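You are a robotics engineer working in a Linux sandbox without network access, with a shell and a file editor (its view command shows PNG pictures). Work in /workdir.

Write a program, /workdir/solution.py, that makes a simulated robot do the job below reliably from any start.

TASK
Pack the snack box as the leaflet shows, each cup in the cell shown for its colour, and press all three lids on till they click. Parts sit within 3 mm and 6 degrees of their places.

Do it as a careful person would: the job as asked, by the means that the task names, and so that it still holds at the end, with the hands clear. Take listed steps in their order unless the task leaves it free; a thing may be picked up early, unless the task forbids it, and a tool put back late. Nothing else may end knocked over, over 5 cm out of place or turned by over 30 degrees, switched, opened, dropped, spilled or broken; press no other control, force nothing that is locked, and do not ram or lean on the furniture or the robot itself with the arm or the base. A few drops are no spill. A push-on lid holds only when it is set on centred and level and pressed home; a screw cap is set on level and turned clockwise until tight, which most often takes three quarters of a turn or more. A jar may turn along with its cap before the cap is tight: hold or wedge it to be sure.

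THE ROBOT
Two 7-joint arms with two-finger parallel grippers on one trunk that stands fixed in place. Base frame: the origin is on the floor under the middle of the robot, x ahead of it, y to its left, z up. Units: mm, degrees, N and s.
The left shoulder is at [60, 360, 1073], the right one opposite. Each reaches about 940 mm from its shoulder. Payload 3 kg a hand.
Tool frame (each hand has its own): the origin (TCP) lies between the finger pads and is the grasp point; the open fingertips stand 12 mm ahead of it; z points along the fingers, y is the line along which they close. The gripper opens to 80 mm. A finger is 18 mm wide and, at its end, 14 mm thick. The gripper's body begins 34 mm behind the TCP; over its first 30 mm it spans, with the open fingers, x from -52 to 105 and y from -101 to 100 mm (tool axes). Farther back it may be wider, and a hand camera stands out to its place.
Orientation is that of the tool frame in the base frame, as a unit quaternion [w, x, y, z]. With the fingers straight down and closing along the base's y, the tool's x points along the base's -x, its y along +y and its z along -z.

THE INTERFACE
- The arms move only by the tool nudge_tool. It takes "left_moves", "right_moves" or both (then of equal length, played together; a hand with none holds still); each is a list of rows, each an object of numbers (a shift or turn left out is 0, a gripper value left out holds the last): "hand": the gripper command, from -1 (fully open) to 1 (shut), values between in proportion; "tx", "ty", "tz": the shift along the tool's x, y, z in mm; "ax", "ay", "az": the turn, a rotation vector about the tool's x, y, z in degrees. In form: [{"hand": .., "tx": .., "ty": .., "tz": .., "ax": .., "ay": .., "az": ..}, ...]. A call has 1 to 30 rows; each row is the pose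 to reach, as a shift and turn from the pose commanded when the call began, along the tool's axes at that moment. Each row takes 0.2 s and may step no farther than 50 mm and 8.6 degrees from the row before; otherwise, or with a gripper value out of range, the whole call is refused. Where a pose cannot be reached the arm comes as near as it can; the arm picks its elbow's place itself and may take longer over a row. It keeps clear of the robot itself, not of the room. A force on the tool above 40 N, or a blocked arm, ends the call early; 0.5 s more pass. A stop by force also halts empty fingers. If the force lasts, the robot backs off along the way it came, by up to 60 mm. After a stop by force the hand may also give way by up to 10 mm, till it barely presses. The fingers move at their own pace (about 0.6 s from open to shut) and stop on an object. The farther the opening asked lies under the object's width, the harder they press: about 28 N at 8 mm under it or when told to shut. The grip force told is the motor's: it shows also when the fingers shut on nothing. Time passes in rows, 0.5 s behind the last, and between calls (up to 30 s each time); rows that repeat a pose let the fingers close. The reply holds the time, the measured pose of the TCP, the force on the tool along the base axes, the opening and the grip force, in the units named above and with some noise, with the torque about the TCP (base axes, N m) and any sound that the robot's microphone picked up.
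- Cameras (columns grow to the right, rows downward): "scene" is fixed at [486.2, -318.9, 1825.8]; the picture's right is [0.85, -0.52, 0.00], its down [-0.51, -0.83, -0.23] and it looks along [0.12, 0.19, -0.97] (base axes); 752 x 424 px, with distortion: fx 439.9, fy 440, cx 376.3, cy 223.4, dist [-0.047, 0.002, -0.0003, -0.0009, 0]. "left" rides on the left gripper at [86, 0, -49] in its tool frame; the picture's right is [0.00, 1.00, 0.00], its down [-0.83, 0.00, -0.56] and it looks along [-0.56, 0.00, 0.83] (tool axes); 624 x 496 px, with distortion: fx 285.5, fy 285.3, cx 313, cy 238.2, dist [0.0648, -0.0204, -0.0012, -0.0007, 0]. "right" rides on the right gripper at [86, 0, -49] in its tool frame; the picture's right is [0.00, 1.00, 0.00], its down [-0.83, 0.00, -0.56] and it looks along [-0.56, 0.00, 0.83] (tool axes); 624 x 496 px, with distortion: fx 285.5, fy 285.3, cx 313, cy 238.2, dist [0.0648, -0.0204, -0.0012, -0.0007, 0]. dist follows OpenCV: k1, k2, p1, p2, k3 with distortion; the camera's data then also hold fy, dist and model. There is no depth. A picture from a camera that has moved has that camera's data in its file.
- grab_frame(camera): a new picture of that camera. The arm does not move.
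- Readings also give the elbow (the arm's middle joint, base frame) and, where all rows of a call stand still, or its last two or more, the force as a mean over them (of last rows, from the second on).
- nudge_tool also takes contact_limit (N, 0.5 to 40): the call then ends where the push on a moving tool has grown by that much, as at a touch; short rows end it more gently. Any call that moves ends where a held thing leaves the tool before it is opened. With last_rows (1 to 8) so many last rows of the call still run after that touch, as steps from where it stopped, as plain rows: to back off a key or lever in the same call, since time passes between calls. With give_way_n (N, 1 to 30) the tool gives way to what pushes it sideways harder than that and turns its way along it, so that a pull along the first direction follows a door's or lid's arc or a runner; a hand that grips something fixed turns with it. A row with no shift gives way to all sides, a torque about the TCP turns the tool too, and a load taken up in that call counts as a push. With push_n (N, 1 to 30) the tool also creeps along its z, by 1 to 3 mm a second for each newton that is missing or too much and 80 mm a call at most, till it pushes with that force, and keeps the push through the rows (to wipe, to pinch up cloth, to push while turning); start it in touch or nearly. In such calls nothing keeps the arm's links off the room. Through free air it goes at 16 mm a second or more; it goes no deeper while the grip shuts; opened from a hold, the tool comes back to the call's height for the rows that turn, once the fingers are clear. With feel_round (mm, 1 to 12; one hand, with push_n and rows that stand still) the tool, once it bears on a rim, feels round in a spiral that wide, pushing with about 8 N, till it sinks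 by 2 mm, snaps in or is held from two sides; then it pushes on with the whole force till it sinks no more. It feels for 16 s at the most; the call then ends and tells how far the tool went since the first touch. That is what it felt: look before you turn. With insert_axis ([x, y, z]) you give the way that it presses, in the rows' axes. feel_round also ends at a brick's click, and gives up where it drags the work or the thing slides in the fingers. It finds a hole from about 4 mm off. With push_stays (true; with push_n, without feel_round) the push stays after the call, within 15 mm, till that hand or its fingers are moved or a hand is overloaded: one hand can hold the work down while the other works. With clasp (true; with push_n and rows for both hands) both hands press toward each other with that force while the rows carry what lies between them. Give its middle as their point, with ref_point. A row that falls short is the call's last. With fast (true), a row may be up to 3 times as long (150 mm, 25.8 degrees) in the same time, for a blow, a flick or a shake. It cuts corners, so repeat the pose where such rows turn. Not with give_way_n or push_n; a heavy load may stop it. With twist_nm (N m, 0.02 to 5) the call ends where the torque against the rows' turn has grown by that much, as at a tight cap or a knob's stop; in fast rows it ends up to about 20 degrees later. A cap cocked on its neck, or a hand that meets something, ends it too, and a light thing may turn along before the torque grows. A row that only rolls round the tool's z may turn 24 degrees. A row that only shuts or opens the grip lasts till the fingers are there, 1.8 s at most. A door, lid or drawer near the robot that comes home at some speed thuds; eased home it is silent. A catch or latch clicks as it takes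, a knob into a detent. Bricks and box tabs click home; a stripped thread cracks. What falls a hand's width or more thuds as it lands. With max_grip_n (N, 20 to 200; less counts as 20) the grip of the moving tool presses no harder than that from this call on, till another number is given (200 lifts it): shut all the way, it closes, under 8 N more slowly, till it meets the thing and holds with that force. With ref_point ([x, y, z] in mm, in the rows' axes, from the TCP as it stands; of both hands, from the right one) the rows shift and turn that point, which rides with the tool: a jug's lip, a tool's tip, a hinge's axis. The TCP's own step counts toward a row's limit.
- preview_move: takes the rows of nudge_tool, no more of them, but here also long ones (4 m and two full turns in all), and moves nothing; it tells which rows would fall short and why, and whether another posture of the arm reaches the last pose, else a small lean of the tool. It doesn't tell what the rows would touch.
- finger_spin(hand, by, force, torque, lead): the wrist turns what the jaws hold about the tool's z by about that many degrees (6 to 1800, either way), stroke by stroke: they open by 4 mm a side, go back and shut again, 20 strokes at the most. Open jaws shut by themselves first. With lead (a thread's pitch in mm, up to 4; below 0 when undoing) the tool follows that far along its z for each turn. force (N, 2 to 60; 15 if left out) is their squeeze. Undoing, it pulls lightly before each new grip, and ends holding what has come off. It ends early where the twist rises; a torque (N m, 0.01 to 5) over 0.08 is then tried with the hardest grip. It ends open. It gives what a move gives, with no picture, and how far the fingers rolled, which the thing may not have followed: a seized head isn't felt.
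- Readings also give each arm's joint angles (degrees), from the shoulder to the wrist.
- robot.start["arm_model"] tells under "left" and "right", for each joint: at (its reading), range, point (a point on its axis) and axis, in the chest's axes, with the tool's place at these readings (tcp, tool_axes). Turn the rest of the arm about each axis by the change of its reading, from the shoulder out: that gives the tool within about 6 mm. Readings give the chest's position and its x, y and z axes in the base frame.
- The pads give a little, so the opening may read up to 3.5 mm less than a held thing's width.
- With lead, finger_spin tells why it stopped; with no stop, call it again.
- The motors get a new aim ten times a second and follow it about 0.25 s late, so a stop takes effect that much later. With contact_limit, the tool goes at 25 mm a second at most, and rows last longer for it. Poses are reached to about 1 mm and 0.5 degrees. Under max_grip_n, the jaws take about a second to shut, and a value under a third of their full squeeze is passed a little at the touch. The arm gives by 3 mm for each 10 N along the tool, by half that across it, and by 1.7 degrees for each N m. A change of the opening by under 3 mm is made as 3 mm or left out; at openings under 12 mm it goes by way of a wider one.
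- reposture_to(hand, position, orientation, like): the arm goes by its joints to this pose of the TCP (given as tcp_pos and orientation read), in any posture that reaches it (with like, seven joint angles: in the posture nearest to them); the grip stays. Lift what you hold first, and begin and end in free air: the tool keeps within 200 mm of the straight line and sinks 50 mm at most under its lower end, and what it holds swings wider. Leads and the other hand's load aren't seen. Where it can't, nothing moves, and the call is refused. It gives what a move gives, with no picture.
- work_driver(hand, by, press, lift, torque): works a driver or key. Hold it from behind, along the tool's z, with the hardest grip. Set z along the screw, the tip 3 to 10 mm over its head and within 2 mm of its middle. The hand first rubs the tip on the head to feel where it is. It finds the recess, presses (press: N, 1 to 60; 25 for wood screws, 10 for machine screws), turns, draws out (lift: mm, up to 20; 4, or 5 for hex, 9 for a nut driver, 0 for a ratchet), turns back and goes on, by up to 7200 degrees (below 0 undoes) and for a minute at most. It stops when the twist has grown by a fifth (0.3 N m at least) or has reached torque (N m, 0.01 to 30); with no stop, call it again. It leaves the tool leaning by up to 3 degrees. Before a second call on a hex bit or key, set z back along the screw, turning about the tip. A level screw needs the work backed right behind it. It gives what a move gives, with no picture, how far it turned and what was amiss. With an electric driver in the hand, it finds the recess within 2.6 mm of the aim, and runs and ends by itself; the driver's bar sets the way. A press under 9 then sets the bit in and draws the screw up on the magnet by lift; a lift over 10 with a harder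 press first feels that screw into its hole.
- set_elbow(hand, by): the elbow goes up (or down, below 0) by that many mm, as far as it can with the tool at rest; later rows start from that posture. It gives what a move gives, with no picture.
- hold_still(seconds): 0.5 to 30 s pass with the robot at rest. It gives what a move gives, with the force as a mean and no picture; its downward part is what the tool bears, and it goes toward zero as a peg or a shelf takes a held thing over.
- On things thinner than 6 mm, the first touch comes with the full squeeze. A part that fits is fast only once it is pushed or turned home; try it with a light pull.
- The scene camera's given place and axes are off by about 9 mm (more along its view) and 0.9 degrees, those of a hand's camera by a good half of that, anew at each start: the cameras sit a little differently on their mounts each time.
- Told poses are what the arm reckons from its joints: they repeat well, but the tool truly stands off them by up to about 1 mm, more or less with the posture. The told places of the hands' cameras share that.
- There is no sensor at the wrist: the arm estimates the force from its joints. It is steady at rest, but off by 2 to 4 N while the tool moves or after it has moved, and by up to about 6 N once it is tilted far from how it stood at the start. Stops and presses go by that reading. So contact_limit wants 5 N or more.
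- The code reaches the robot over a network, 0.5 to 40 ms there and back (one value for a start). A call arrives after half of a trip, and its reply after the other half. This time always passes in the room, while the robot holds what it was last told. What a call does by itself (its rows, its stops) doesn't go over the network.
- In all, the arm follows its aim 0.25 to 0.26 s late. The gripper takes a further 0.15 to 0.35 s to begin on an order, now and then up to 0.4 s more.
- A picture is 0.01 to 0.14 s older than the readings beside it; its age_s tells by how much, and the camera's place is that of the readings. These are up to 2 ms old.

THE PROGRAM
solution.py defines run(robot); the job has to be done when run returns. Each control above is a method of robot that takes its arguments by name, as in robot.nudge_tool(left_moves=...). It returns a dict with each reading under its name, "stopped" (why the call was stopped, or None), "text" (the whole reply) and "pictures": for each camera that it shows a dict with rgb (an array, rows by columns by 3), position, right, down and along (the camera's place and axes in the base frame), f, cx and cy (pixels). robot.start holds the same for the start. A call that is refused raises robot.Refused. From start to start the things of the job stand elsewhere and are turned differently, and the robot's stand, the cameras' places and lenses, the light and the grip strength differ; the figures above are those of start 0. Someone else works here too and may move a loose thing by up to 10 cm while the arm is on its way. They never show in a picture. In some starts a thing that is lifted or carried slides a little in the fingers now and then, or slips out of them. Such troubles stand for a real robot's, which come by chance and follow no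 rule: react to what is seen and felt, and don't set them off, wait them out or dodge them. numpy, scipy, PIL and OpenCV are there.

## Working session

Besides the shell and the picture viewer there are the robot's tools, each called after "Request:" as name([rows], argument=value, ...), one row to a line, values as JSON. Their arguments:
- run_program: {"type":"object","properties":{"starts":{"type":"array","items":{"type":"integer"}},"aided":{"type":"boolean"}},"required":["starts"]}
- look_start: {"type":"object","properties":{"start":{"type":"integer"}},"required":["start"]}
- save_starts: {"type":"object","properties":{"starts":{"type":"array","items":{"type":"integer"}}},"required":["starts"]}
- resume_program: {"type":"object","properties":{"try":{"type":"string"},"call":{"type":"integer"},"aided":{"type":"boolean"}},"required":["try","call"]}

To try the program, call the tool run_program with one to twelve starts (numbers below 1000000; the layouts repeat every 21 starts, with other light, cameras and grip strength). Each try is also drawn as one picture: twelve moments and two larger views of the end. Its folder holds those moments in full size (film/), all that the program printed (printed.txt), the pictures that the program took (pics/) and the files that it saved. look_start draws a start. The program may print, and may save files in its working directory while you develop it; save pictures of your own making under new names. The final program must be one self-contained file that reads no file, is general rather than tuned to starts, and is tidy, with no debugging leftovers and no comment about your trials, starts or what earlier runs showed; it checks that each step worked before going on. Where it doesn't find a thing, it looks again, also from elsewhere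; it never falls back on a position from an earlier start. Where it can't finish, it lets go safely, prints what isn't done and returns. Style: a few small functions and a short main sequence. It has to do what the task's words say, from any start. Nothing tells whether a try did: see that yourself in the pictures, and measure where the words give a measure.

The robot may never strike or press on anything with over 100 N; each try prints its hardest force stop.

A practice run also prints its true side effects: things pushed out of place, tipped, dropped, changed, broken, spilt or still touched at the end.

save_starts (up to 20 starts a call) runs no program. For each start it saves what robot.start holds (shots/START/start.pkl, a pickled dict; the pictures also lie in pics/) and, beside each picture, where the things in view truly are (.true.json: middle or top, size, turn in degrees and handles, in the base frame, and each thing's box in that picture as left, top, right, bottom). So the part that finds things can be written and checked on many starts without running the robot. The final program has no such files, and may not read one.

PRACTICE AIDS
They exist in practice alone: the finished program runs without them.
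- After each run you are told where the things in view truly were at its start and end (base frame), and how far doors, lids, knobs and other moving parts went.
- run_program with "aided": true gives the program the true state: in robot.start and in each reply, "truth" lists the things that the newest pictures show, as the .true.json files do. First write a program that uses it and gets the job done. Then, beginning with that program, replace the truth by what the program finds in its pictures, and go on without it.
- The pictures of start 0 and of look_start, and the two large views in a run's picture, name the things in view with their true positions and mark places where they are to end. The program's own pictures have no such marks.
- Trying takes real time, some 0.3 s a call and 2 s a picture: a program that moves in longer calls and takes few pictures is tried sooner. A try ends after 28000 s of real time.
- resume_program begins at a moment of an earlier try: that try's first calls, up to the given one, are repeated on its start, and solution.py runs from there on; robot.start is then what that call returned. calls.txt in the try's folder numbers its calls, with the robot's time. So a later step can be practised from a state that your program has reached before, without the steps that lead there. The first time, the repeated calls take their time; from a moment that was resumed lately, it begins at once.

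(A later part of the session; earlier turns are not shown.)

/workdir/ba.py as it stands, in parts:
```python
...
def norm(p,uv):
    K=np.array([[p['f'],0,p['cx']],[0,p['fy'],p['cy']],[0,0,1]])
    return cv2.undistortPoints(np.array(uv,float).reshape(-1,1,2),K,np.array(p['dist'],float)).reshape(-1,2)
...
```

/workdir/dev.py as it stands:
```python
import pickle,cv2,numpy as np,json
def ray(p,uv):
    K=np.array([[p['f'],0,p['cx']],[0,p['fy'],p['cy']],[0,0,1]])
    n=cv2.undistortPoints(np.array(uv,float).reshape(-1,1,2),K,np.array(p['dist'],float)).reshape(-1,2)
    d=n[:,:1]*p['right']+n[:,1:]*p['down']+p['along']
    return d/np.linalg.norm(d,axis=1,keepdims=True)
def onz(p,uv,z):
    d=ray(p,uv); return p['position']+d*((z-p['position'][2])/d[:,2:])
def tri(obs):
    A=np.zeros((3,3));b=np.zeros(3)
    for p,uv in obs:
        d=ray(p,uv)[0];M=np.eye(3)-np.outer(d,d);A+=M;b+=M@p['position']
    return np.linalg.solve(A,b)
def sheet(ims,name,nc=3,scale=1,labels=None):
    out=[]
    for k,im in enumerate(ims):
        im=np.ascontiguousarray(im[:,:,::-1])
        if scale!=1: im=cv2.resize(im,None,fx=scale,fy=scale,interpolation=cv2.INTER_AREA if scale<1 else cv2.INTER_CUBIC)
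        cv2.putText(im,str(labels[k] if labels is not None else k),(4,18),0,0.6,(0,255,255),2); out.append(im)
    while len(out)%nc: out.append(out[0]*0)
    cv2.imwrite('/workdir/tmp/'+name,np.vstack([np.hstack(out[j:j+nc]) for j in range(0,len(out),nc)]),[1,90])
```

View /workdir/tmp/a.jpg

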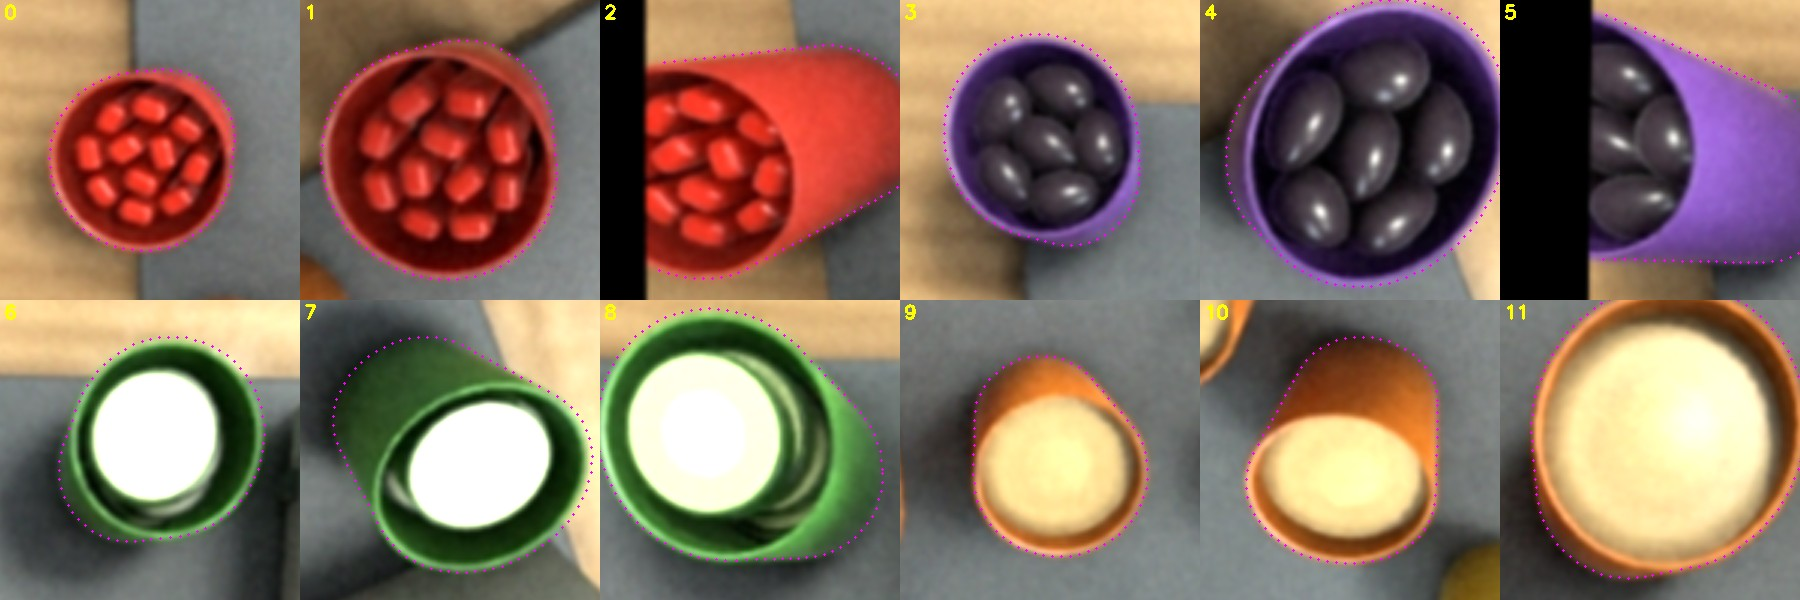

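```bash
mkdir -p /workdir/src; cd /workdir; cat > src/1_parts.py <<'E'
"""Pack the snack box in the leaflet's order, guided by the two hand cameras.

Poses are 4x4 matrices in mm. A part's origin is the middle of its foot, x its long side.
"""
from collections import namedtuple
from itertools import product

import cv2
import numpy as np
from numpy.linalg import inv, norm
from scipy.spatial.transform import Rotation


class Trouble(Exception):
    """A step did not work out."""


# ---------------------------------------------------------------- geometry

def pose(shift=(0, 0, 0), turn=(0, 0, 0)):
    T = np.eye(4)
    T[:3, :3], T[:3, 3] = Rotation.from_rotvec(turn, degrees=True).as_matrix(), shift
    return T


def flat(x, y, z, yaw=0):
    return pose((x, y, z), (0, 0, yaw))


def down(point, yaw, pitch=0):
    """Fingers down with the camera looking toward yaw; pitch raises the camera's side."""
    return flat(*point, yaw) @ pose(turn=(0, 180 + pitch, 0))


def raised(T, by):
    return pose((0, 0, by)) @ T


def apply(T, points):
    return np.asarray(points, float) @ T[:3, :3].T + T[:3, 3]


def screw(T):
    """Shift and rotation vector of a pose."""
    return np.r_[T[:3, 3], Rotation.from_matrix(T[:3, :3]).as_rotvec(degrees=True)]


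def heading(T):
    return np.degrees(np.arctan2(-T[0, 1], T[1, 1]))


def tilt(T):
    return np.degrees(np.arccos(min(1, abs(T[2, 2]))))


def wrap(angle, middle=0):
    return (angle - middle + 180) % 360 - 180 + middle


def slab(length, width, z0, z1, radius=0.0, x=0.0, y=0.0, taper=0.0):
    """Corners of a prism with rounded upright edges, its foot narrower by taper."""
    a = np.radians(np.add.outer([0, 90, 180, 270], np.linspace(0, 90, 2 + int(radius / 2.5))))
    hubs = np.array([[1, 1], [-1, 1], [-1, -1], [1, -1]]) * [length / 2 - radius, width / 2 - radius]
    rings = [(hubs[:, None] + [x, y] + r * np.dstack([np.cos(a), np.sin(a)])).reshape(-1, 2)
             for r in (radius - taper, radius)]
    return np.vstack([np.c_[ring, np.full(len(ring), z)] for ring, z in zip(rings, (z0, z1))])


# ---------------------------------------------------------------- the parts

TABLE, TRAY = 740.0, 8.0
RIM, FLOOR, DECK = 54.0, 3.0, 23.0  # above the box's foot: its rim, its floor, the blocks' top

# hue, half the hue range, least saturation
COLOURS = {"teal": (174, 22, .3), "blue": (204, 20, .15), "red": (2, 13, .55),
           "orange": (23, 10, .6), "yellow": (45, 13, .58), "green": (98, 32, .28),
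           "purple": (276, 40, .22), "wood": (31, 14, .24)}

# pieces: convex outlines; width and tips: what the jaws close on, and how high they end
Kind = namedtuple("Kind", "name colour pieces height width tips round", defaults=[False])


def cup(name, colour):
    return Kind(name, colour, [slab(52, 52, 0, 43.6, 26, taper=3)], 44, 51, 33, True)


BOX = Kind("box", "teal", [slab(204, 138, 0, 53.2, 5), slab(213.8, 147.8, 40.2, 43.4)], 50, 3, 45.5)
SHORT = Kind("short divider", "white", [slab(130, 3, 0, 48)], 48, 3, 30)
LONG = Kind("long divider", "white", [slab(196, 3, 0, 27.5)], 27.5, 3, 11)
BLOCK = Kind("cooling block", "blue", [slab(50, 58, 0, 18.3, 9, x) for x in (38, -38)]
             + [slab(60, 29.7, 0, 18.3)], 20, 30, 2)
OLIVE, CHEESE = cup("olive cup", "purple"), cup("cheese cup", "yellow")
CUCUMBER, PEPPER = cup("cucumber cup", "green"), cup("pepper cup", "red")
POT = cup("hummus pot", "orange")
DIP_LID = Kind("dip lid", "white", [slab(57.6, 57.6, 0, 11.5, 28.8)], 12, 58, 2, True)
LID = Kind("box lid", "teal", [slab(69.5, 14, 39, 58.3, 2.5)], 60, 14, 43)
LID_DOME = slab(213, 147, 0, 40, 5)


def hand_pieces(opening):
    """The fingers, the gripper's body and its camera as blocks in the tool frame."""
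    fingers = [slab(wide, thick, z0, z1, y=side * (opening / 2 + out))
               for side in (1, -1)
               for wide, thick, z0, z1, out in ((18, 14, -7, 12, 7), (20, 14, -16, -7, 13),
                                                (21, 18, -36, -16, 17.5))]
    return fingers + [slab(64, 202, -90, -35), slab(104, 50, -90, -48),
                      slab(45, 50, -80, -34, x=83)]

E
cat > src/2_vision.py <<'E'

# ---------------------------------------------------------------- seeing

class View:
    """An undistorted hand camera picture, with the hand's pose when it was taken."""

    def __init__(self, picture, arm):
        self.arm, self.hand = arm, arm.pose
        self.K = np.array([[picture["f"], 0, picture["cx"]],
                           [0, picture.get("fy", picture["f"]), picture["cy"]], [0, 0, 1]])
        size = picture["rgb"].shape[1::-1]
        u, v = cv2.initUndistortRectifyMap(self.K, np.array(picture.get("dist", [0] * 5), float),
                                           None, self.K, size, cv2.CV_32FC1)
        rgb = cv2.remap(picture["rgb"].astype(np.float32) / 255, u, v, cv2.INTER_LINEAR)
        self.rgb = cv2.GaussianBlur(rgb, (0, 0), .7)
        self.open = ((u > 4) & (v > 4) & (u < size[0] - 5) & (v < size[1] - 5)).astype(np.float32)
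        self.masks = {}
        self.hide(hand_pieces(arm.opening)[:-2], self.hand, 8 if arm.calibrated else 40)

    def project(self, points, mount=None):
        camera = self.hand @ (self.arm.mount if mount is None else mount)
        rays = (points - camera[:3, 3]) @ camera[:3, :3] @ self.K.T
        return rays[..., :2] / np.maximum(rays[..., 2:], 1)

    def hide(self, pieces, T, margin=8):
        """Leave out what these pieces cover."""
        for piece in pieces:
            hull = cv2.convexHull(np.clip(self.project(apply(T, piece)), -9e3, 9e3).astype(np.int32))
            cv2.fillConvexPoly(self.open, hull, 0)
            cv2.polylines(self.open, [hull], True, 0, margin)

    def mask(self, colour):
        """How well each pixel matches a colour, from 0 to 1."""
        if colour not in self.masks:
            hue, sat, value = cv2.split(cv2.cvtColor(self.rgb, cv2.COLOR_RGB2HSV))
            if colour == "white":
                wood = value[self.mask("wood") > .9]
                level = np.median(wood if wood.size > 2000 else value)
                fits = np.clip((self.rgb.min(2) / level - .5) / .4, 0, 1) * np.clip(3.5 - 10 * sat, 0, 1)
            else:
                middle, span, least = COLOURS[colour]
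                fits = (np.clip(3 - 3 * abs(wrap(hue - middle)) / span, 0, 1)
                        * np.clip((sat - least) / .12 + .5, 0, 1))
            self.masks[colour] = fits.astype(np.float32)
        return self.masks[colour]

    def overhead(self, colour, grid):
        """The colour's mask at these points of the room, NaN where they are not in sight."""
        pixels = self.project(grid)
        return np.where(sample(self.open, pixels) > .99, sample(self.mask(colour), pixels), np.nan)


def sample(image, pixels):
    return cv2.remap(image, np.clip(pixels, -9, 9e3).astype(np.float32), None, cv2.INTER_LINEAR)


def outline(view, kind, T, mount=None):
    """Points of a part on its visible silhouette, their pixels and the outward normals."""
    points, normals, borders = [], [], []
    for piece in kind.pieces:
        pixels = np.clip(view.project(apply(T, piece), mount), -3e3, 3e3)
        a = cv2.convexHull(pixels.astype(np.float32), returnPoints=False)[:, 0]
        b = np.roll(a, -1)
        length = norm(pixels[b] - pixels[a], axis=1) + 1e-9
        out = (pixels[b] - pixels[a])[:, ::-1] * [1, -1] / length[:, None]
        at = np.interp(np.arange(.5, length.sum(), 2.5), np.r_[0, length.cumsum()], range(len(a) + 1))
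        side, part = at.astype(int), (at % 1)[:, None]
        points.append(piece[a[side]] * (1 - part) + piece[b[side]] * part)
        normals.append(out[side])
        borders.append((out, (out * pixels[a]).sum(1)))
    points, normals = np.vstack(points), np.vstack(normals)
    pixels = view.project(apply(T, points), mount)
    keep = np.all([(pixels @ out.T - offset).max(1) > -.1 for out, offset in borders], axis=0)
    if keep.any():
        keep &= sample(view.open, pixels[None])[0] > .99
    return points[keep], pixels[keep], normals[keep]


def edge_offsets(view, colour, pixels, normals, reach):
    """How far out along each normal the colour ends; NaN where no such edge is near."""
    steps = np.arange(-reach - 3, reach + 3.1, .5)
    line = pixels[:, None] + steps[:, None] * normals[:, None]
    rgb, inside = sample(view.rgb, line), sample(view.mask(colour), line)
    if colour != "white":  # shading on the part itself is no edge
        own = (rgb * inside[..., None] ** 2).sum((0, 1)) + 1e-6
        rgb = rgb - .85 * (rgb @ own)[..., None] * own / (own @ own)
    change = norm(rgb[:, 4:-8] - rgb[:, 8:-4], axis=2)
    ends = np.maximum(inside[:, :-12], inside[:, 3:-9]) - np.minimum(inside[:, 12:], inside[:, 9:-3])
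    ends *= sample(view.open, line)[:, 6:-6]
    steps, rows = steps[6:-6], np.arange(len(pixels))
    best = np.argmax(change * ends * np.exp(-.5 * (steps / reach) ** 2), axis=1).clip(1, len(steps) - 2)
    before, peak, after = (change[rows, best + k] for k in (-1, 0, 1))
    finer = np.clip((before - after) / np.minimum(2 * (before - 2 * peak + after), -1e-6), -1, 1)
    return np.where((ends[rows, best] > .25) & (peak > .015), steps[best] + finer / 2, np.nan)


def match(view, kind, T, reach, mount=None):
    """Outline points, their normals and the edge pixels found for them."""
    points, pixels, normals = outline(view, kind, T, mount)
    if not len(points):
        return points, normals, pixels
    offsets = edge_offsets(view, kind.colour, pixels, normals, reach)
    found = np.isfinite(offsets)
    return points[found], normals[found], (pixels + offsets[:, None] * normals)[found]


def support(view, kind, T):
    """The share of a part's outline that the picture bears out."""
    _, pixels, normals = outline(view, kind, T)
    if len(pixels) < 20:
        return 0.0
    return np.mean(abs(edge_offsets(view, kind.colour, pixels, normals, 3)) < 2)


def align(kind, views, model, spread, reaches):
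    """Parameters that put the outline on the edges; model maps them to (pose, camera mount)."""
    x, spread = np.zeros(len(spread)), np.array(spread, float) + 1e-4
    for reach in reaches:
        T, mount = model(x)
        matches = [match(view, kind, T, reach, mount) for view in views]

        def misfit(x):
            T, mount = model(x)
            return np.concatenate([((view.project(apply(T, points), mount) - edges) * normals).sum(1)
                                   for view, (points, normals, edges) in zip(views, matches)])

        r = misfit(x)
        J = np.array([(misfit(x + step) - r) * 100 for step in np.eye(len(x)) / 100]).T
        move = np.zeros(len(x))
        for scale in (reach, reach / 2, reach / 3, reach / 3):
            weighted = J.T * .4 / (1 + ((r + J @ move) / scale) ** 2)
            move = -np.linalg.solve(weighted @ J + np.diag(spread ** -2), weighted @ r + x / spread ** 2)
        x = x + move
    return model(x)


def fit(kind, T, views, spread, reaches=(8, 5, 3, 2), about=None):
    """Refine a part's pose; spread is its freedom in shift and turn, in the frame about."""
    about = T if about is None else about
    rest = inv(about) @ T
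    return align(kind, views, lambda x: (about @ pose(x[:3], x[3:]) @ rest, None), spread, reaches)[0]


LEVEL = (20, 20, .3, 0, 0, 10)


def settle(kind, T, views):
    """Refine the pose of a loose part, which may lean on a tray's edge."""
    if kind is BOX:
        return fit(kind, T, views, LEVEL, (16, 8, 5, 3, 2))
    lean = 1 if kind in (SHORT, LONG, LID) else 10
    return fit(kind, T, views, (10, 10, lean / 2, lean, lean, 0 if kind.round else 8), (10, 8, 5, 3, 2, 2))


def stencil(kind, yaw, cell):
    """Weights that respond to the border of a part's top seen from above."""
    half = int((max(norm(piece[:, :2], axis=1).max() for piece in kind.pieces) + 7) / cell)
    top = np.zeros((2 * half + 1,) * 2, np.uint8)
    for piece in kind.pieces:
        corners = (apply(flat(0, 0, 0, yaw), piece)[:, :2] / cell + half) * 16
        cv2.fillConvexPoly(top, cv2.convexHull(corners.astype(np.int32)), 1, shift=4)
    band = cv2.getStructuringElement(cv2.MORPH_ELLIPSE, (7, 7))
    inner, outer = top - cv2.erode(top, band), cv2.dilate(top, band) - top
    return (inner / inner.sum() - outer / outer.sum()).astype(np.float32)


def table_grid(middle, radius, cell, z):
    x, y = np.meshgrid(*(np.arange(m - radius, m + radius, cell) for m in middle[:2]))
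    return np.dstack([x, y, np.full(x.shape, z)])


def detect(kind, views, middle, radius, foot):
    """Poses of the parts of this kind that the pictures show, the surest first."""
    cell = 3 if kind is BOX else 1.5
    grid = table_grid(middle, radius, cell, foot + kind.height)
    seen = np.array([view.overhead(kind.colour, grid) for view in views])
    top = (np.nansum(seen, 0) / np.isfinite(seen).sum(0).clip(1)).astype(np.float32)
    yaws = [0] if kind.round else np.arange(-90, 90, 2 if kind.width < 5 else 6)
    scores = np.array([cv2.filter2D(top, -1, stencil(kind, yaw, cell)) for yaw in yaws])
    score, found = scores.max(0), []
    for _ in range(8):
        at = np.unravel_index(score.argmax(), score.shape)
        if score[at] < .15:
            break
        T = settle(kind, flat(*grid[at][:2], foot, yaws[scores[:, at[0], at[1]].argmax()]), views)
        score[norm(grid - grid[at], axis=2) < 25] = 0
        shares = [support(view, kind, T) for view in views if in_sight(view, kind, T)]
        if shares and abs(T[2, 3] - foot) < 14:
            found.append((np.mean(shares) / 2 + max(shares) / 2, T))
    poses = []
    for share, T in sorted(found, key=lambda item: -item[0]):
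        if share > .62 and all(norm(T[:2, 3] - other[:2, 3]) > 30 for other in poses):
            poses.append(T)
    return poses


def in_sight(view, kind, T):
    corners = view.project(apply(T, np.vstack(kind.pieces)))
    return sample(view.open, corners[None]).mean() > .7

E
cat > offl.py <<'E'
import pickle,glob,numpy as np,cv2,time
from dev import sheet
np.set_printoptions(linewidth=200,suppress=True,precision=2)
exec(''.join(open(f).read() for f in sorted(glob.glob('/workdir/src/[1-8]*.py'))))
class FA:
    def __init__(s,T,mount,opening,cal=True): s.pose,s.mount,s.opening,s.calibrated=T,mount,opening,cal
def draw(v,kind,T,im=None,col=(1,0,1),s=1):
    if im is None: im=cv2.resize(v.rgb*(.6+.4*v.open[...,None]),None,fx=s,fy=s,interpolation=cv2.INTER_CUBIC)
    for a in outline(v,kind,T)[1]: cv2.circle(im,tuple(np.round((a+.5)*s-.5).astype(int).tolist()),1 if s>1 else 0,col,-1)
    return im
def u8(im): return (np.clip(im,0,1)*255).astype(np.uint8)
def desc(T): return f"({T[0,3]:.1f},{T[1,3]:.1f},{T[2,3]:.1f}) y{heading(T):.1f} t{tilt(T):.1f}"
E
cat > t1.py <<'E'
from offl import *
P=pickle.load(open('runs/005_start12/pics.pkl','rb'))
MO={'right':[0.5,3.2,3.4,0.4,-0.05,-0.85],'left':[-2.7,-2.4,-3.3,0.45,0.4,-0.2]}
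def mk(p):
    H=np.eye(4);H[:3,:3]=p['R'];H[:3,3]=p['tcp']
    M=np.eye(4);M[:3,:3]=Rotation.from_matrix(p['R'].T@np.array([p['right'],p['down'],p['along']]).T).as_matrix();M[:3,3]=[85.8,0,-48.5]
    return View(p,FA(H,M@pose(MO[p['side']][:3],MO[p['side']][3:]),p['opening']))
V=[mk(p) for p in P]
ims=[]
for ids,kinds,mid in [((17,),[SHORT,LONG,OLIVE,CHEESE,CUCUMBER,PEPPER,POT,DIP_LID],(500,-300)),((17,18,13),[SHORT,LONG,OLIVE,CHEESE,CUCUMBER,PEPPER,POT,DIP_LID],(500,-300)),((30,36),[BLOCK,LID],(500,300)),((0,),[BOX,LID,BLOCK],(500,100))]:
    im=None
    for k in kinds:
        t=time.time();F=detect(k,[V[i] for i in ids],mid,300,740 if k is BOX else 748)
        print(ids,k.name,[desc(T)+f' {support(V[ids[0]],k,T):.2f}' for T in F],round(time.time()-t,1))
        for T in F: im=draw(V[ids[0]],k,T,im)
    ims.append(u8(im))
sheet([ims[1],ims[2],ims[3]],'a.jpg',3)
E
rm tmp/a.jpg; python3 t1.py
```

```text
(17,) short divider ['(421.9,-164.3,747.8) y0.2 t6.3 0.83'] 0.8
(17,) long divider [] 0.7
(17,) olive cup ['(355.6,-395.8,740.4) y0.0 t1.2 1.00'] 0.0
(17,) cheese cup [] 0.0
(17,) cucumber cup ['(362.4,-283.9,738.8) y0.0 t1.6 0.96'] 0.0
(17,) pepper cup ['(462.9,-400.6,738.5) y-0.0 t0.5 1.00'] 0.0
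(17,) hummus pot ['(542.7,-380.8,746.1) y-0.1 t5.0 1.00', '(528.7,-305.6,747.5) y0.1 t5.3 0.99'] 0.0
(17,) dip lid ['(668.2,-295.3,747.2) y0.4 t11.2 0.92', '(646.6,-396.6,746.5) y-0.8 t13.5 0.88'] 0.1
(17, 18, 13) short divider ['(410.2,-193.1,748.7) y0.1 t2.3 0.48', '(410.2,-238.4,748.7) y0.0 t4.2 0.48'] 0.7
(17, 18, 13) long divider ['(450.1,-150.0,747.9) y0.0 t8.8 0.49', '(487.0,-150.4,747.9) y0.3 t7.4 0.44'] 0.8
(17, 18, 13) olive cup ['(356.7,-395.6,748.0) y0.0 t1.3 0.88'] 0.1
(17, 18, 13) cheese cup ['(530.7,-212.1,745.9) y0.0 t3.9 0.83'] 0.1
(17, 18, 13) cucumber cup ['(362.8,-289.2,746.4) y0.1 t3.9 0.77'] 0.1
(17, 18, 13) pepper cup ['(462.6,-402.1,745.5) y-0.1 t5.9 0.88'] 0.1
(17, 18, 13) hummus pot ['(542.3,-380.8,747.0) y-0.1 t4.9 1.00', '(529.0,-307.8,747.1) y-0.0 t4.4 0.94'] 0.1
(17, 18, 13) dip lid ['(646.2,-396.5,747.1) y-0.8 t13.8 0.88', '(662.9,-296.3,753.3) y0.1 t13.2 0.85'] 0.1
(30, 36) cooling block ['(420.4,220.4,749.3) y-0.2 t0.4 0.99', '(421.3,396.1,748.9) y-0.4 t1.6 0.98', '(420.9,308.6,749.4) y-0.2 t0.7 0.97'] 0.3
(30, 36) box lid ['(592.0,307.4,748.1) y-90.4 t1.4 0.96'] 0.4
(0,) box ['(519.0,9.6,740.1) y-69.1 t0.0 0.74'] 0.3
(0,) box lid [] 0.3
(0,) cooling block ['(421.4,221.7,746.9) y-0.3 t0.5 0.94', '(421.7,309.1,747.7) y0.6 t0.6 0.80'] 0.3
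```

View /workdir/tmp/a.jpg

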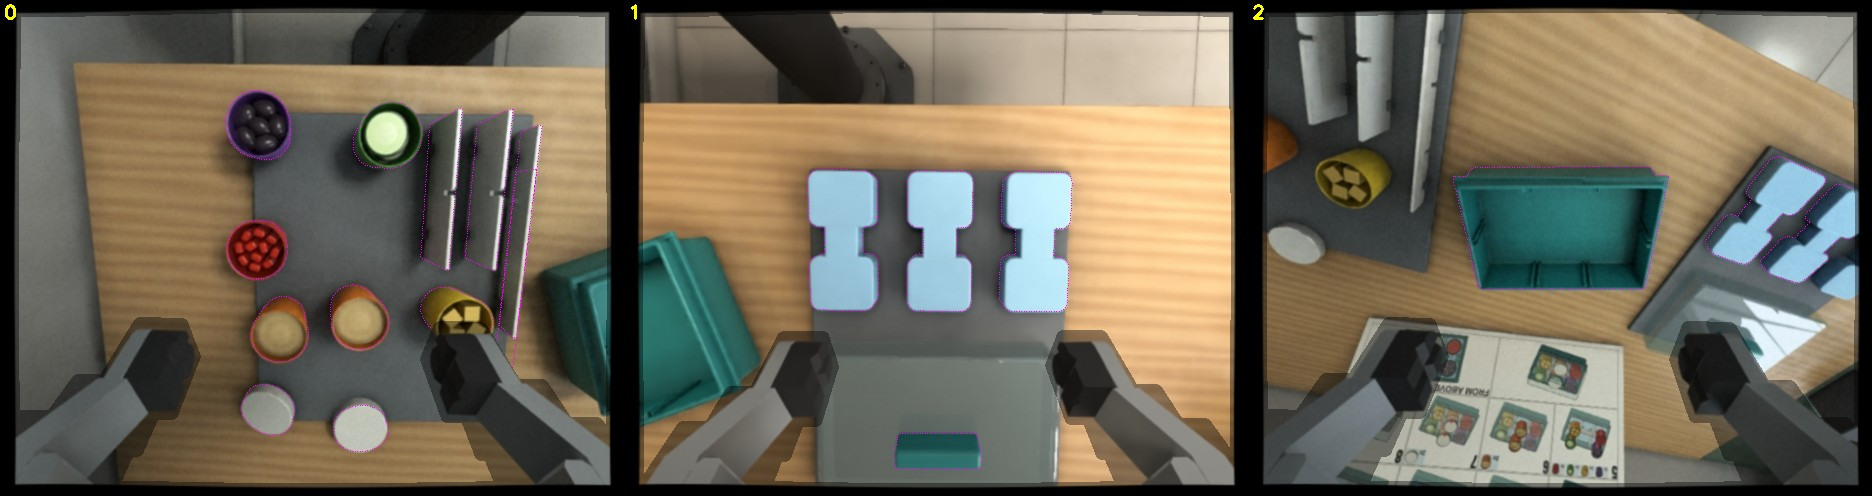

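```bash
cd /workdir; python3 - <<'E'
s=open('src/2_vision.py').read()
a=s.index('def outline(');b=s.index('def edge_offsets')
s=s[:a]+'''def border(view, pieces, T, mount):
    """Points round the pieces' picture, their normals, and a pixel's distance outside it."""
    points, normals, lines = [], [], []
    for piece in pieces:
        pixels = np.clip(view.project(apply(T, piece), mount), -900, 1500)
        a = cv2.convexHull(pixels.astype(np.float32), returnPoints=False)[:, 0]
        b = np.roll(a, -1)
        length = norm(pixels[b] - pixels[a], axis=1) + 1e-9
        out = (pixels[b] - pixels[a])[:, ::-1] * [1, -1] / length[:, None]
        count = (length / 2.5 + .8).astype(int)
        side = np.repeat(range(len(a)), count)
        part = ((np.arange(len(side)) - (count.cumsum() - count)[side] + .5) / count[side])[:, None]
        points.append(piece[a[side]] * (1 - part) + piece[b[side]] * part)
        normals.append(out[side])
        lines.append((out, (out * pixels[a]).sum(1)))

    def beyond(pixels):
        return np.min([(pixels @ out.T - offset).max(1) for out, offset in lines], axis=0)

    points, normals = np.vstack(points), np.vstack(normals)
    outer = beyond(view.project(apply(T, points), mount)) > -.1
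    return points[outer], normals[outer], beyond


def outline(view, kind, T, reach=0, mount=None):
    """Points where the part's colour may end: its silhouette and, as shaded sides lose their
    colour, the edge of its top. Sides too narrow to tell the two apart are left out."""
    points, normals, beyond = border(view, kind.pieces, T, mount)
    outer = np.ones(len(points), bool)
    pixels = view.project(apply(T, points), mount)
    keep = outer
    if kind is not BOX:
        top, top_normals, beyond_top = border(view, [p[len(p) // 2:] for p in kind.pieces], T, mount)
        top_pixels = view.project(apply(T, top), mount)
        side = np.r_[beyond_top(pixels), -beyond(top_pixels)]
        points, normals = np.vstack([points, top]), np.vstack([normals, top_normals])
        pixels, outer = np.vstack([pixels, top_pixels]), np.r_[outer, np.zeros(len(top), bool)]
        keep = (side > reach + 2) | outer & ((side < .7) | (reach == 0))
    if len(pixels):
        keep = keep & (sample(view.open, pixels[None])[0] > .99)
    return points[keep], pixels[keep], normals[keep], outer[keep]


'''+s[b:]
s=s.replace("points, pixels, normals = outline(view, kind, T, mount)","points, pixels, normals, _ = outline(view, kind, T, reach, mount)")
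s=s.replace('''    _, pixels, normals = outline(view, kind, T)
    if len(pixels) < 20:
        return 0.0
    return np.mean(abs(edge_offsets(view, kind.colour, pixels, normals, 3)) < 2)''','''    _, pixels, normals, outer = outline(view, kind, T)
    if outer.sum() < 20:
        return 0.0
    return min(1, np.sum(abs(edge_offsets(view, kind.colour, pixels, normals, 3)) < 2) / outer.sum())''')
s=s.replace("score[norm(grid - grid[at], axis=2) < 25] = 0","score[norm(grid - grid[at], axis=2) < 25] = 0")
s=s.replace("all(norm(T[:2, 3] - other[:2, 3]) > 30 for other in poses)","not any(covers(kind, other, T[:3, 3]) for other in poses)")
s+='''
def covers(kind, T, point):
    """Whether a point lies over the part or just beside it."""
    return np.all(abs(apply(inv(T), point)[:2]) < np.vstack(kind.pieces).max(0)[:2] + 15)

'''
open('src/2_vision.py','w').write(s)
s=open('offl.py').read()
s=s.replace('''def desc(T): return f"({T[0,3]:.1f},{T[1,3]:.1f},{T[2,3]:.1f}) y{heading(T):.1f} t{tilt(T):.1f}"''','''def desc(T,h=0):
    p=apply(T,[0,0,h]); return f"({p[0]:.1f},{p[1]:.1f},{p[2]-h:.1f}) y{heading(T):.1f} t{tilt(T):.1f}"''')
open('offl.py','w').write(s)
E
sed -i 's/desc(T)+/desc(T,k.height)+/' t1.py; rm tmp/a.jpg; python3 t1.py
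```

```text
(17,) short divider ['(421.8,-169.6,747.5) y0.2 t6.3 1.00', '(410.1,-234.4,748.0) y0.1 t0.0 0.91', '(410.2,-194.4,748.0) y0.3 t0.0 0.89'] 0.8
(17,) long divider ['(450.2,-154.5,748.0) y0.1 t0.1 0.94', '(382.8,-224.4,748.0) y0.1 t0.0 0.69'] 0.7
(17,) olive cup ['(354.8,-396.3,740.2) y0.0 t1.1 1.00'] 0.0
(17,) cheese cup [] 0.0
(17,) cucumber cup ['(362.5,-285.2,741.8) y-0.1 t5.1 0.80'] 0.0
(17,) pepper cup ['(461.7,-398.9,741.6) y-0.0 t2.5 0.99'] 0.0
(17,) hummus pot ['(535.2,-378.7,750.9) y-0.1 t8.0 1.00', '(523.9,-308.2,749.0) y0.1 t6.1 1.00'] 0.0
(17,) dip lid ['(664.1,-296.3,747.6) y0.0 t0.7 1.00', '(648.2,-399.0,746.1) y-0.7 t13.5 1.00'] 0.1
(17, 18, 13) short divider ['(410.2,-195.0,748.8) y0.0 t4.3 0.91', '(410.1,-234.9,748.6) y0.1 t4.3 0.90'] 0.7
(17, 18, 13) long divider ['(450.1,-154.7,748.3) y0.1 t0.2 0.94'] 0.9
(17, 18, 13) olive cup ['(357.4,-395.0,748.0) y0.0 t1.6 0.90'] 0.1
(17, 18, 13) cheese cup ['(527.0,-211.7,746.5) y-0.1 t4.8 0.83'] 0.1
(17, 18, 13) cucumber cup ['(364.7,-286.9,746.2) y0.1 t3.7 0.83'] 0.1
(17, 18, 13) pepper cup ['(460.6,-397.5,745.0) y-0.3 t9.1 0.85'] 0.1
(17, 18, 13) hummus pot ['(538.5,-379.2,747.1) y-0.1 t5.3 1.00', '(525.2,-307.3,747.3) y-0.0 t4.9 0.94'] 0.1
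(17, 18, 13) dip lid ['(663.2,-296.5,748.6) y-0.0 t0.2 1.00', '(647.8,-399.0,746.6) y-0.8 t13.9 1.00'] 0.2
(30, 36) cooling block ['(420.4,220.2,749.2) y-0.2 t0.5 0.99', '(421.0,308.4,749.4) y-0.2 t0.7 1.00', '(421.2,396.4,749.0) y-0.4 t0.7 1.00'] 0.4
(30, 36) box lid ['(593.5,307.5,747.9) y-90.4 t0.7 0.95', '(562.5,106.5,748.0) y-70.5 t0.9 0.00'] 0.4
(0,) box ['(519.0,9.6,740.1) y-69.2 t0.0 0.75'] 0.3
(0,) box lid ['(692.7,78.0,748.0) y78.9 t0.3 0.76'] 0.3
(0,) cooling block ['(421.3,221.2,747.2) y-0.2 t0.6 0.97', '(421.6,308.7,748.2) y0.4 t0.5 0.83'] 0.3
```

```bash
cd /workdir; cat >> offl.py <<'E'
def crop(v,kind,T,reach=2,s=3,half=150,gain=1.3):
    im=cv2.resize(v.rgb*(.6+.4*v.open[...,None])*gain,None,fx=s,fy=s,interpolation=cv2.INTER_CUBIC)
    for a in outline(v,kind,T,reach)[1]: cv2.circle(im,tuple(np.round((a+.5)*s-.5).astype(int).tolist()),1,(1,0,1),-1)
    for a in match(v,kind,T,reach)[2]: cv2.circle(im,tuple(np.round((a+.5)*s-.5).astype(int).tolist()),1,(0,1,0),-1)
    u=np.clip((v.project(apply(T,[0,0,kind.height*.7]))*s).astype(int),0,[624*s,496*s])
    return u8(np.pad(im,((half,half),(half,half),(0,0)))[u[1]:u[1]+2*half,u[0]:u[0]+2*half])
E
sed -n '1,9p' t1.py > t2.py; cat >> t2.py <<'E'
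for k,p in [(PEPPER,(461.3,-398.7)),(POT,(527.3,-306.8)),(CHEESE,(528.3,-212.7))]:
    for i in (17,18,19,13,21,16):
        ims.append(crop(V[i],k,flat(*p,748),4))
sheet(ims,'a.jpg',6)
E
rm tmp/a.jpg; python3 t2.py
```

```text
(no output)
```

View /workdir/tmp/a.jpg

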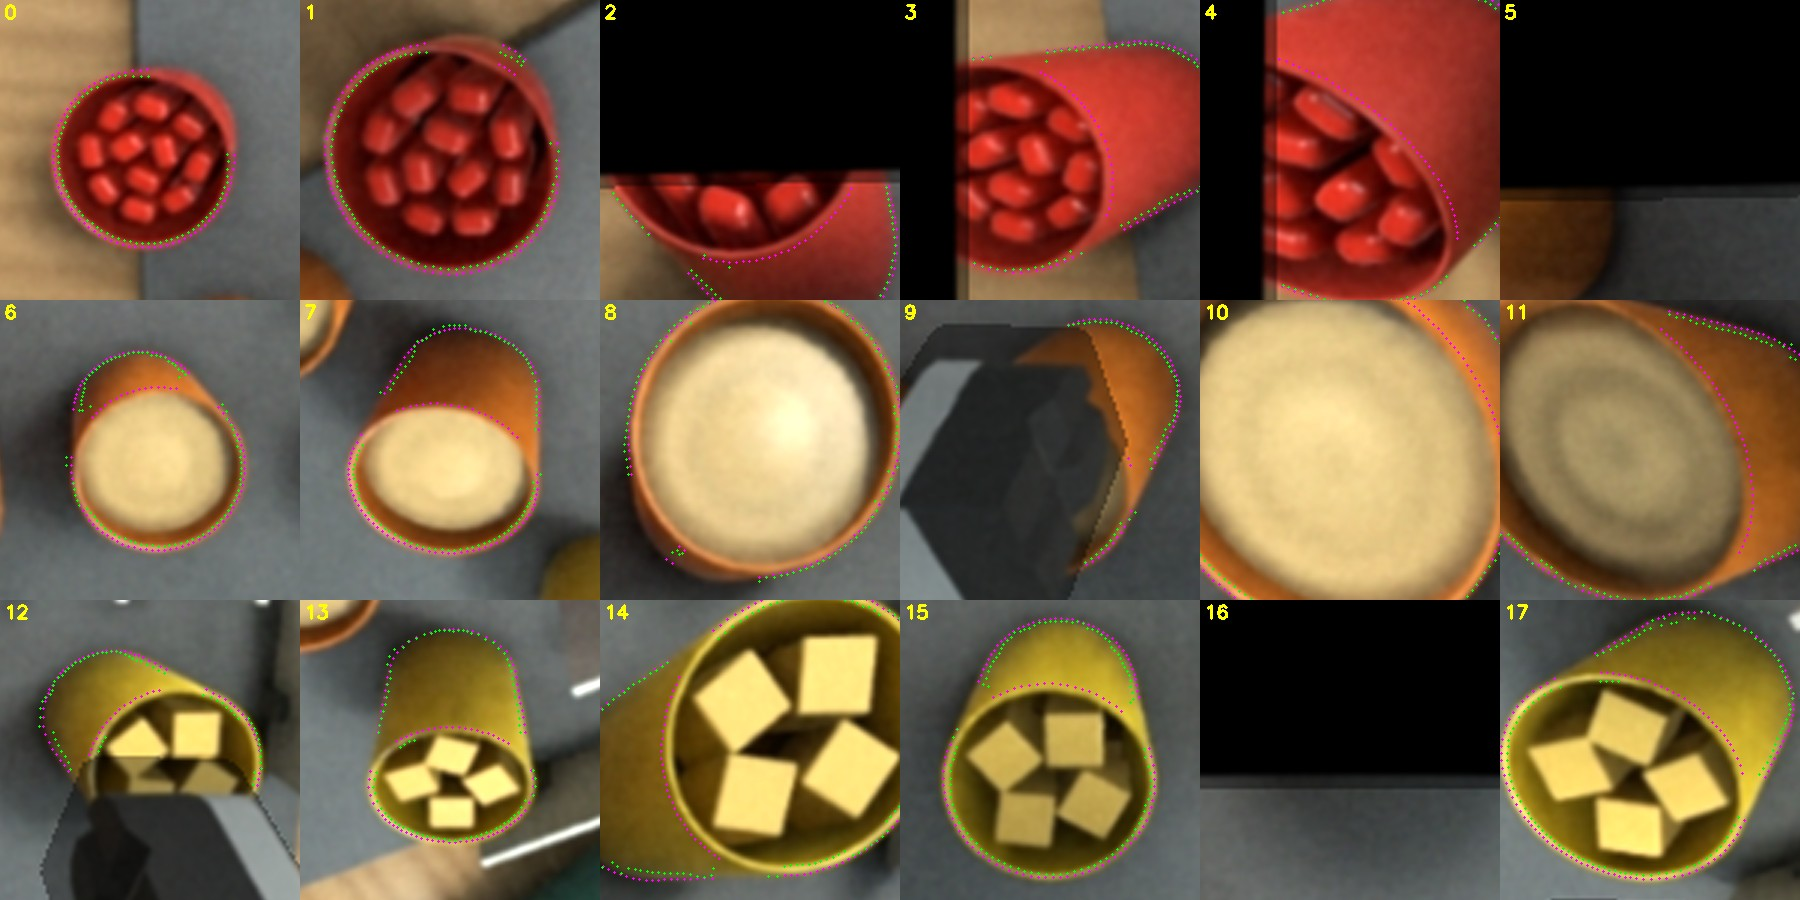

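```bash
cd /workdir; python3 - <<'E'
s=open('src/2_vision.py').read()
a=s.index('    if colour != "white":  # shading');b=s.index('    ends = np.maximum')
s=s[:a]+'''    own = (rgb * inside[..., None] ** 2).sum((0, 1)) + 1e-6
    own, ground = own / norm(own), rgb[:, 12:] / (norm(rgb[:, 12:], axis=2, keepdims=True) + 1e-6)
    apart = own - (.6 if colour == "white" else .97) * (ground @ own)[..., None] * ground
    change = ((rgb[:, 4:-8] - rgb[:, 8:-4]) * apart).sum(2).clip(0)
'''+s[b:]
s=s.replace("(peak > .015)","(peak > .004)")
open('src/2_vision.py','w').write(s)
E
python3 t1.py | head -16
```

```text
(17,) short divider ['(421.7,-169.6,747.5) y0.2 t6.3 1.00', '(410.0,-234.5,748.0) y0.1 t0.0 0.91', '(410.3,-194.4,748.0) y0.2 t0.0 0.87'] 0.7
(17,) long divider ['(450.2,-154.5,748.0) y0.1 t0.1 0.94', '(393.3,-224.4,748.0) y0.1 t0.0 0.69'] 0.7
(17,) olive cup ['(358.4,-393.8,751.7) y0.0 t1.9 1.00'] 0.0
(17,) cheese cup [] 0.0
(17,) cucumber cup ['(364.9,-288.6,751.0) y-0.0 t1.0 1.00'] 0.0
(17,) pepper cup ['(460.8,-398.1,750.4) y0.0 t1.1 1.00'] 0.0
(17,) hummus pot ['(537.5,-379.1,752.2) y-0.0 t3.7 1.00', '(524.8,-307.5,752.0) y0.0 t3.0 0.99'] 0.0
(17,) dip lid ['(664.0,-296.3,747.6) y0.0 t0.7 1.00', '(648.0,-399.0,746.2) y-0.8 t13.6 1.00'] 0.1
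(17, 18, 13) short divider ['(410.2,-234.9,748.5) y0.0 t0.2 0.91', '(410.3,-195.0,748.7) y0.0 t4.4 0.89'] 0.8
(17, 18, 13) long divider ['(450.1,-154.7,748.4) y0.1 t0.2 0.94'] 0.9
(17, 18, 13) olive cup ['(357.5,-394.8,749.1) y0.0 t0.7 1.00'] 0.1
(17, 18, 13) cheese cup ['(527.6,-212.6,749.2) y-0.0 t1.6 1.00'] 0.1
(17, 18, 13) cucumber cup ['(364.3,-287.6,748.7) y0.0 t0.5 1.00'] 0.1
(17, 18, 13) pepper cup ['(461.0,-398.7,748.6) y-0.0 t2.2 1.00'] 0.1
(17, 18, 13) hummus pot ['(540.0,-379.7,748.9) y-0.0 t1.4 1.00', '(527.1,-306.5,749.1) y-0.0 t1.0 0.99'] 0.1
(17, 18, 13) dip lid ['(663.2,-296.5,748.6) y-0.0 t0.2 1.00', '(647.8,-399.0,746.6) y-0.8 t13.9 1.00'] 0.2
```

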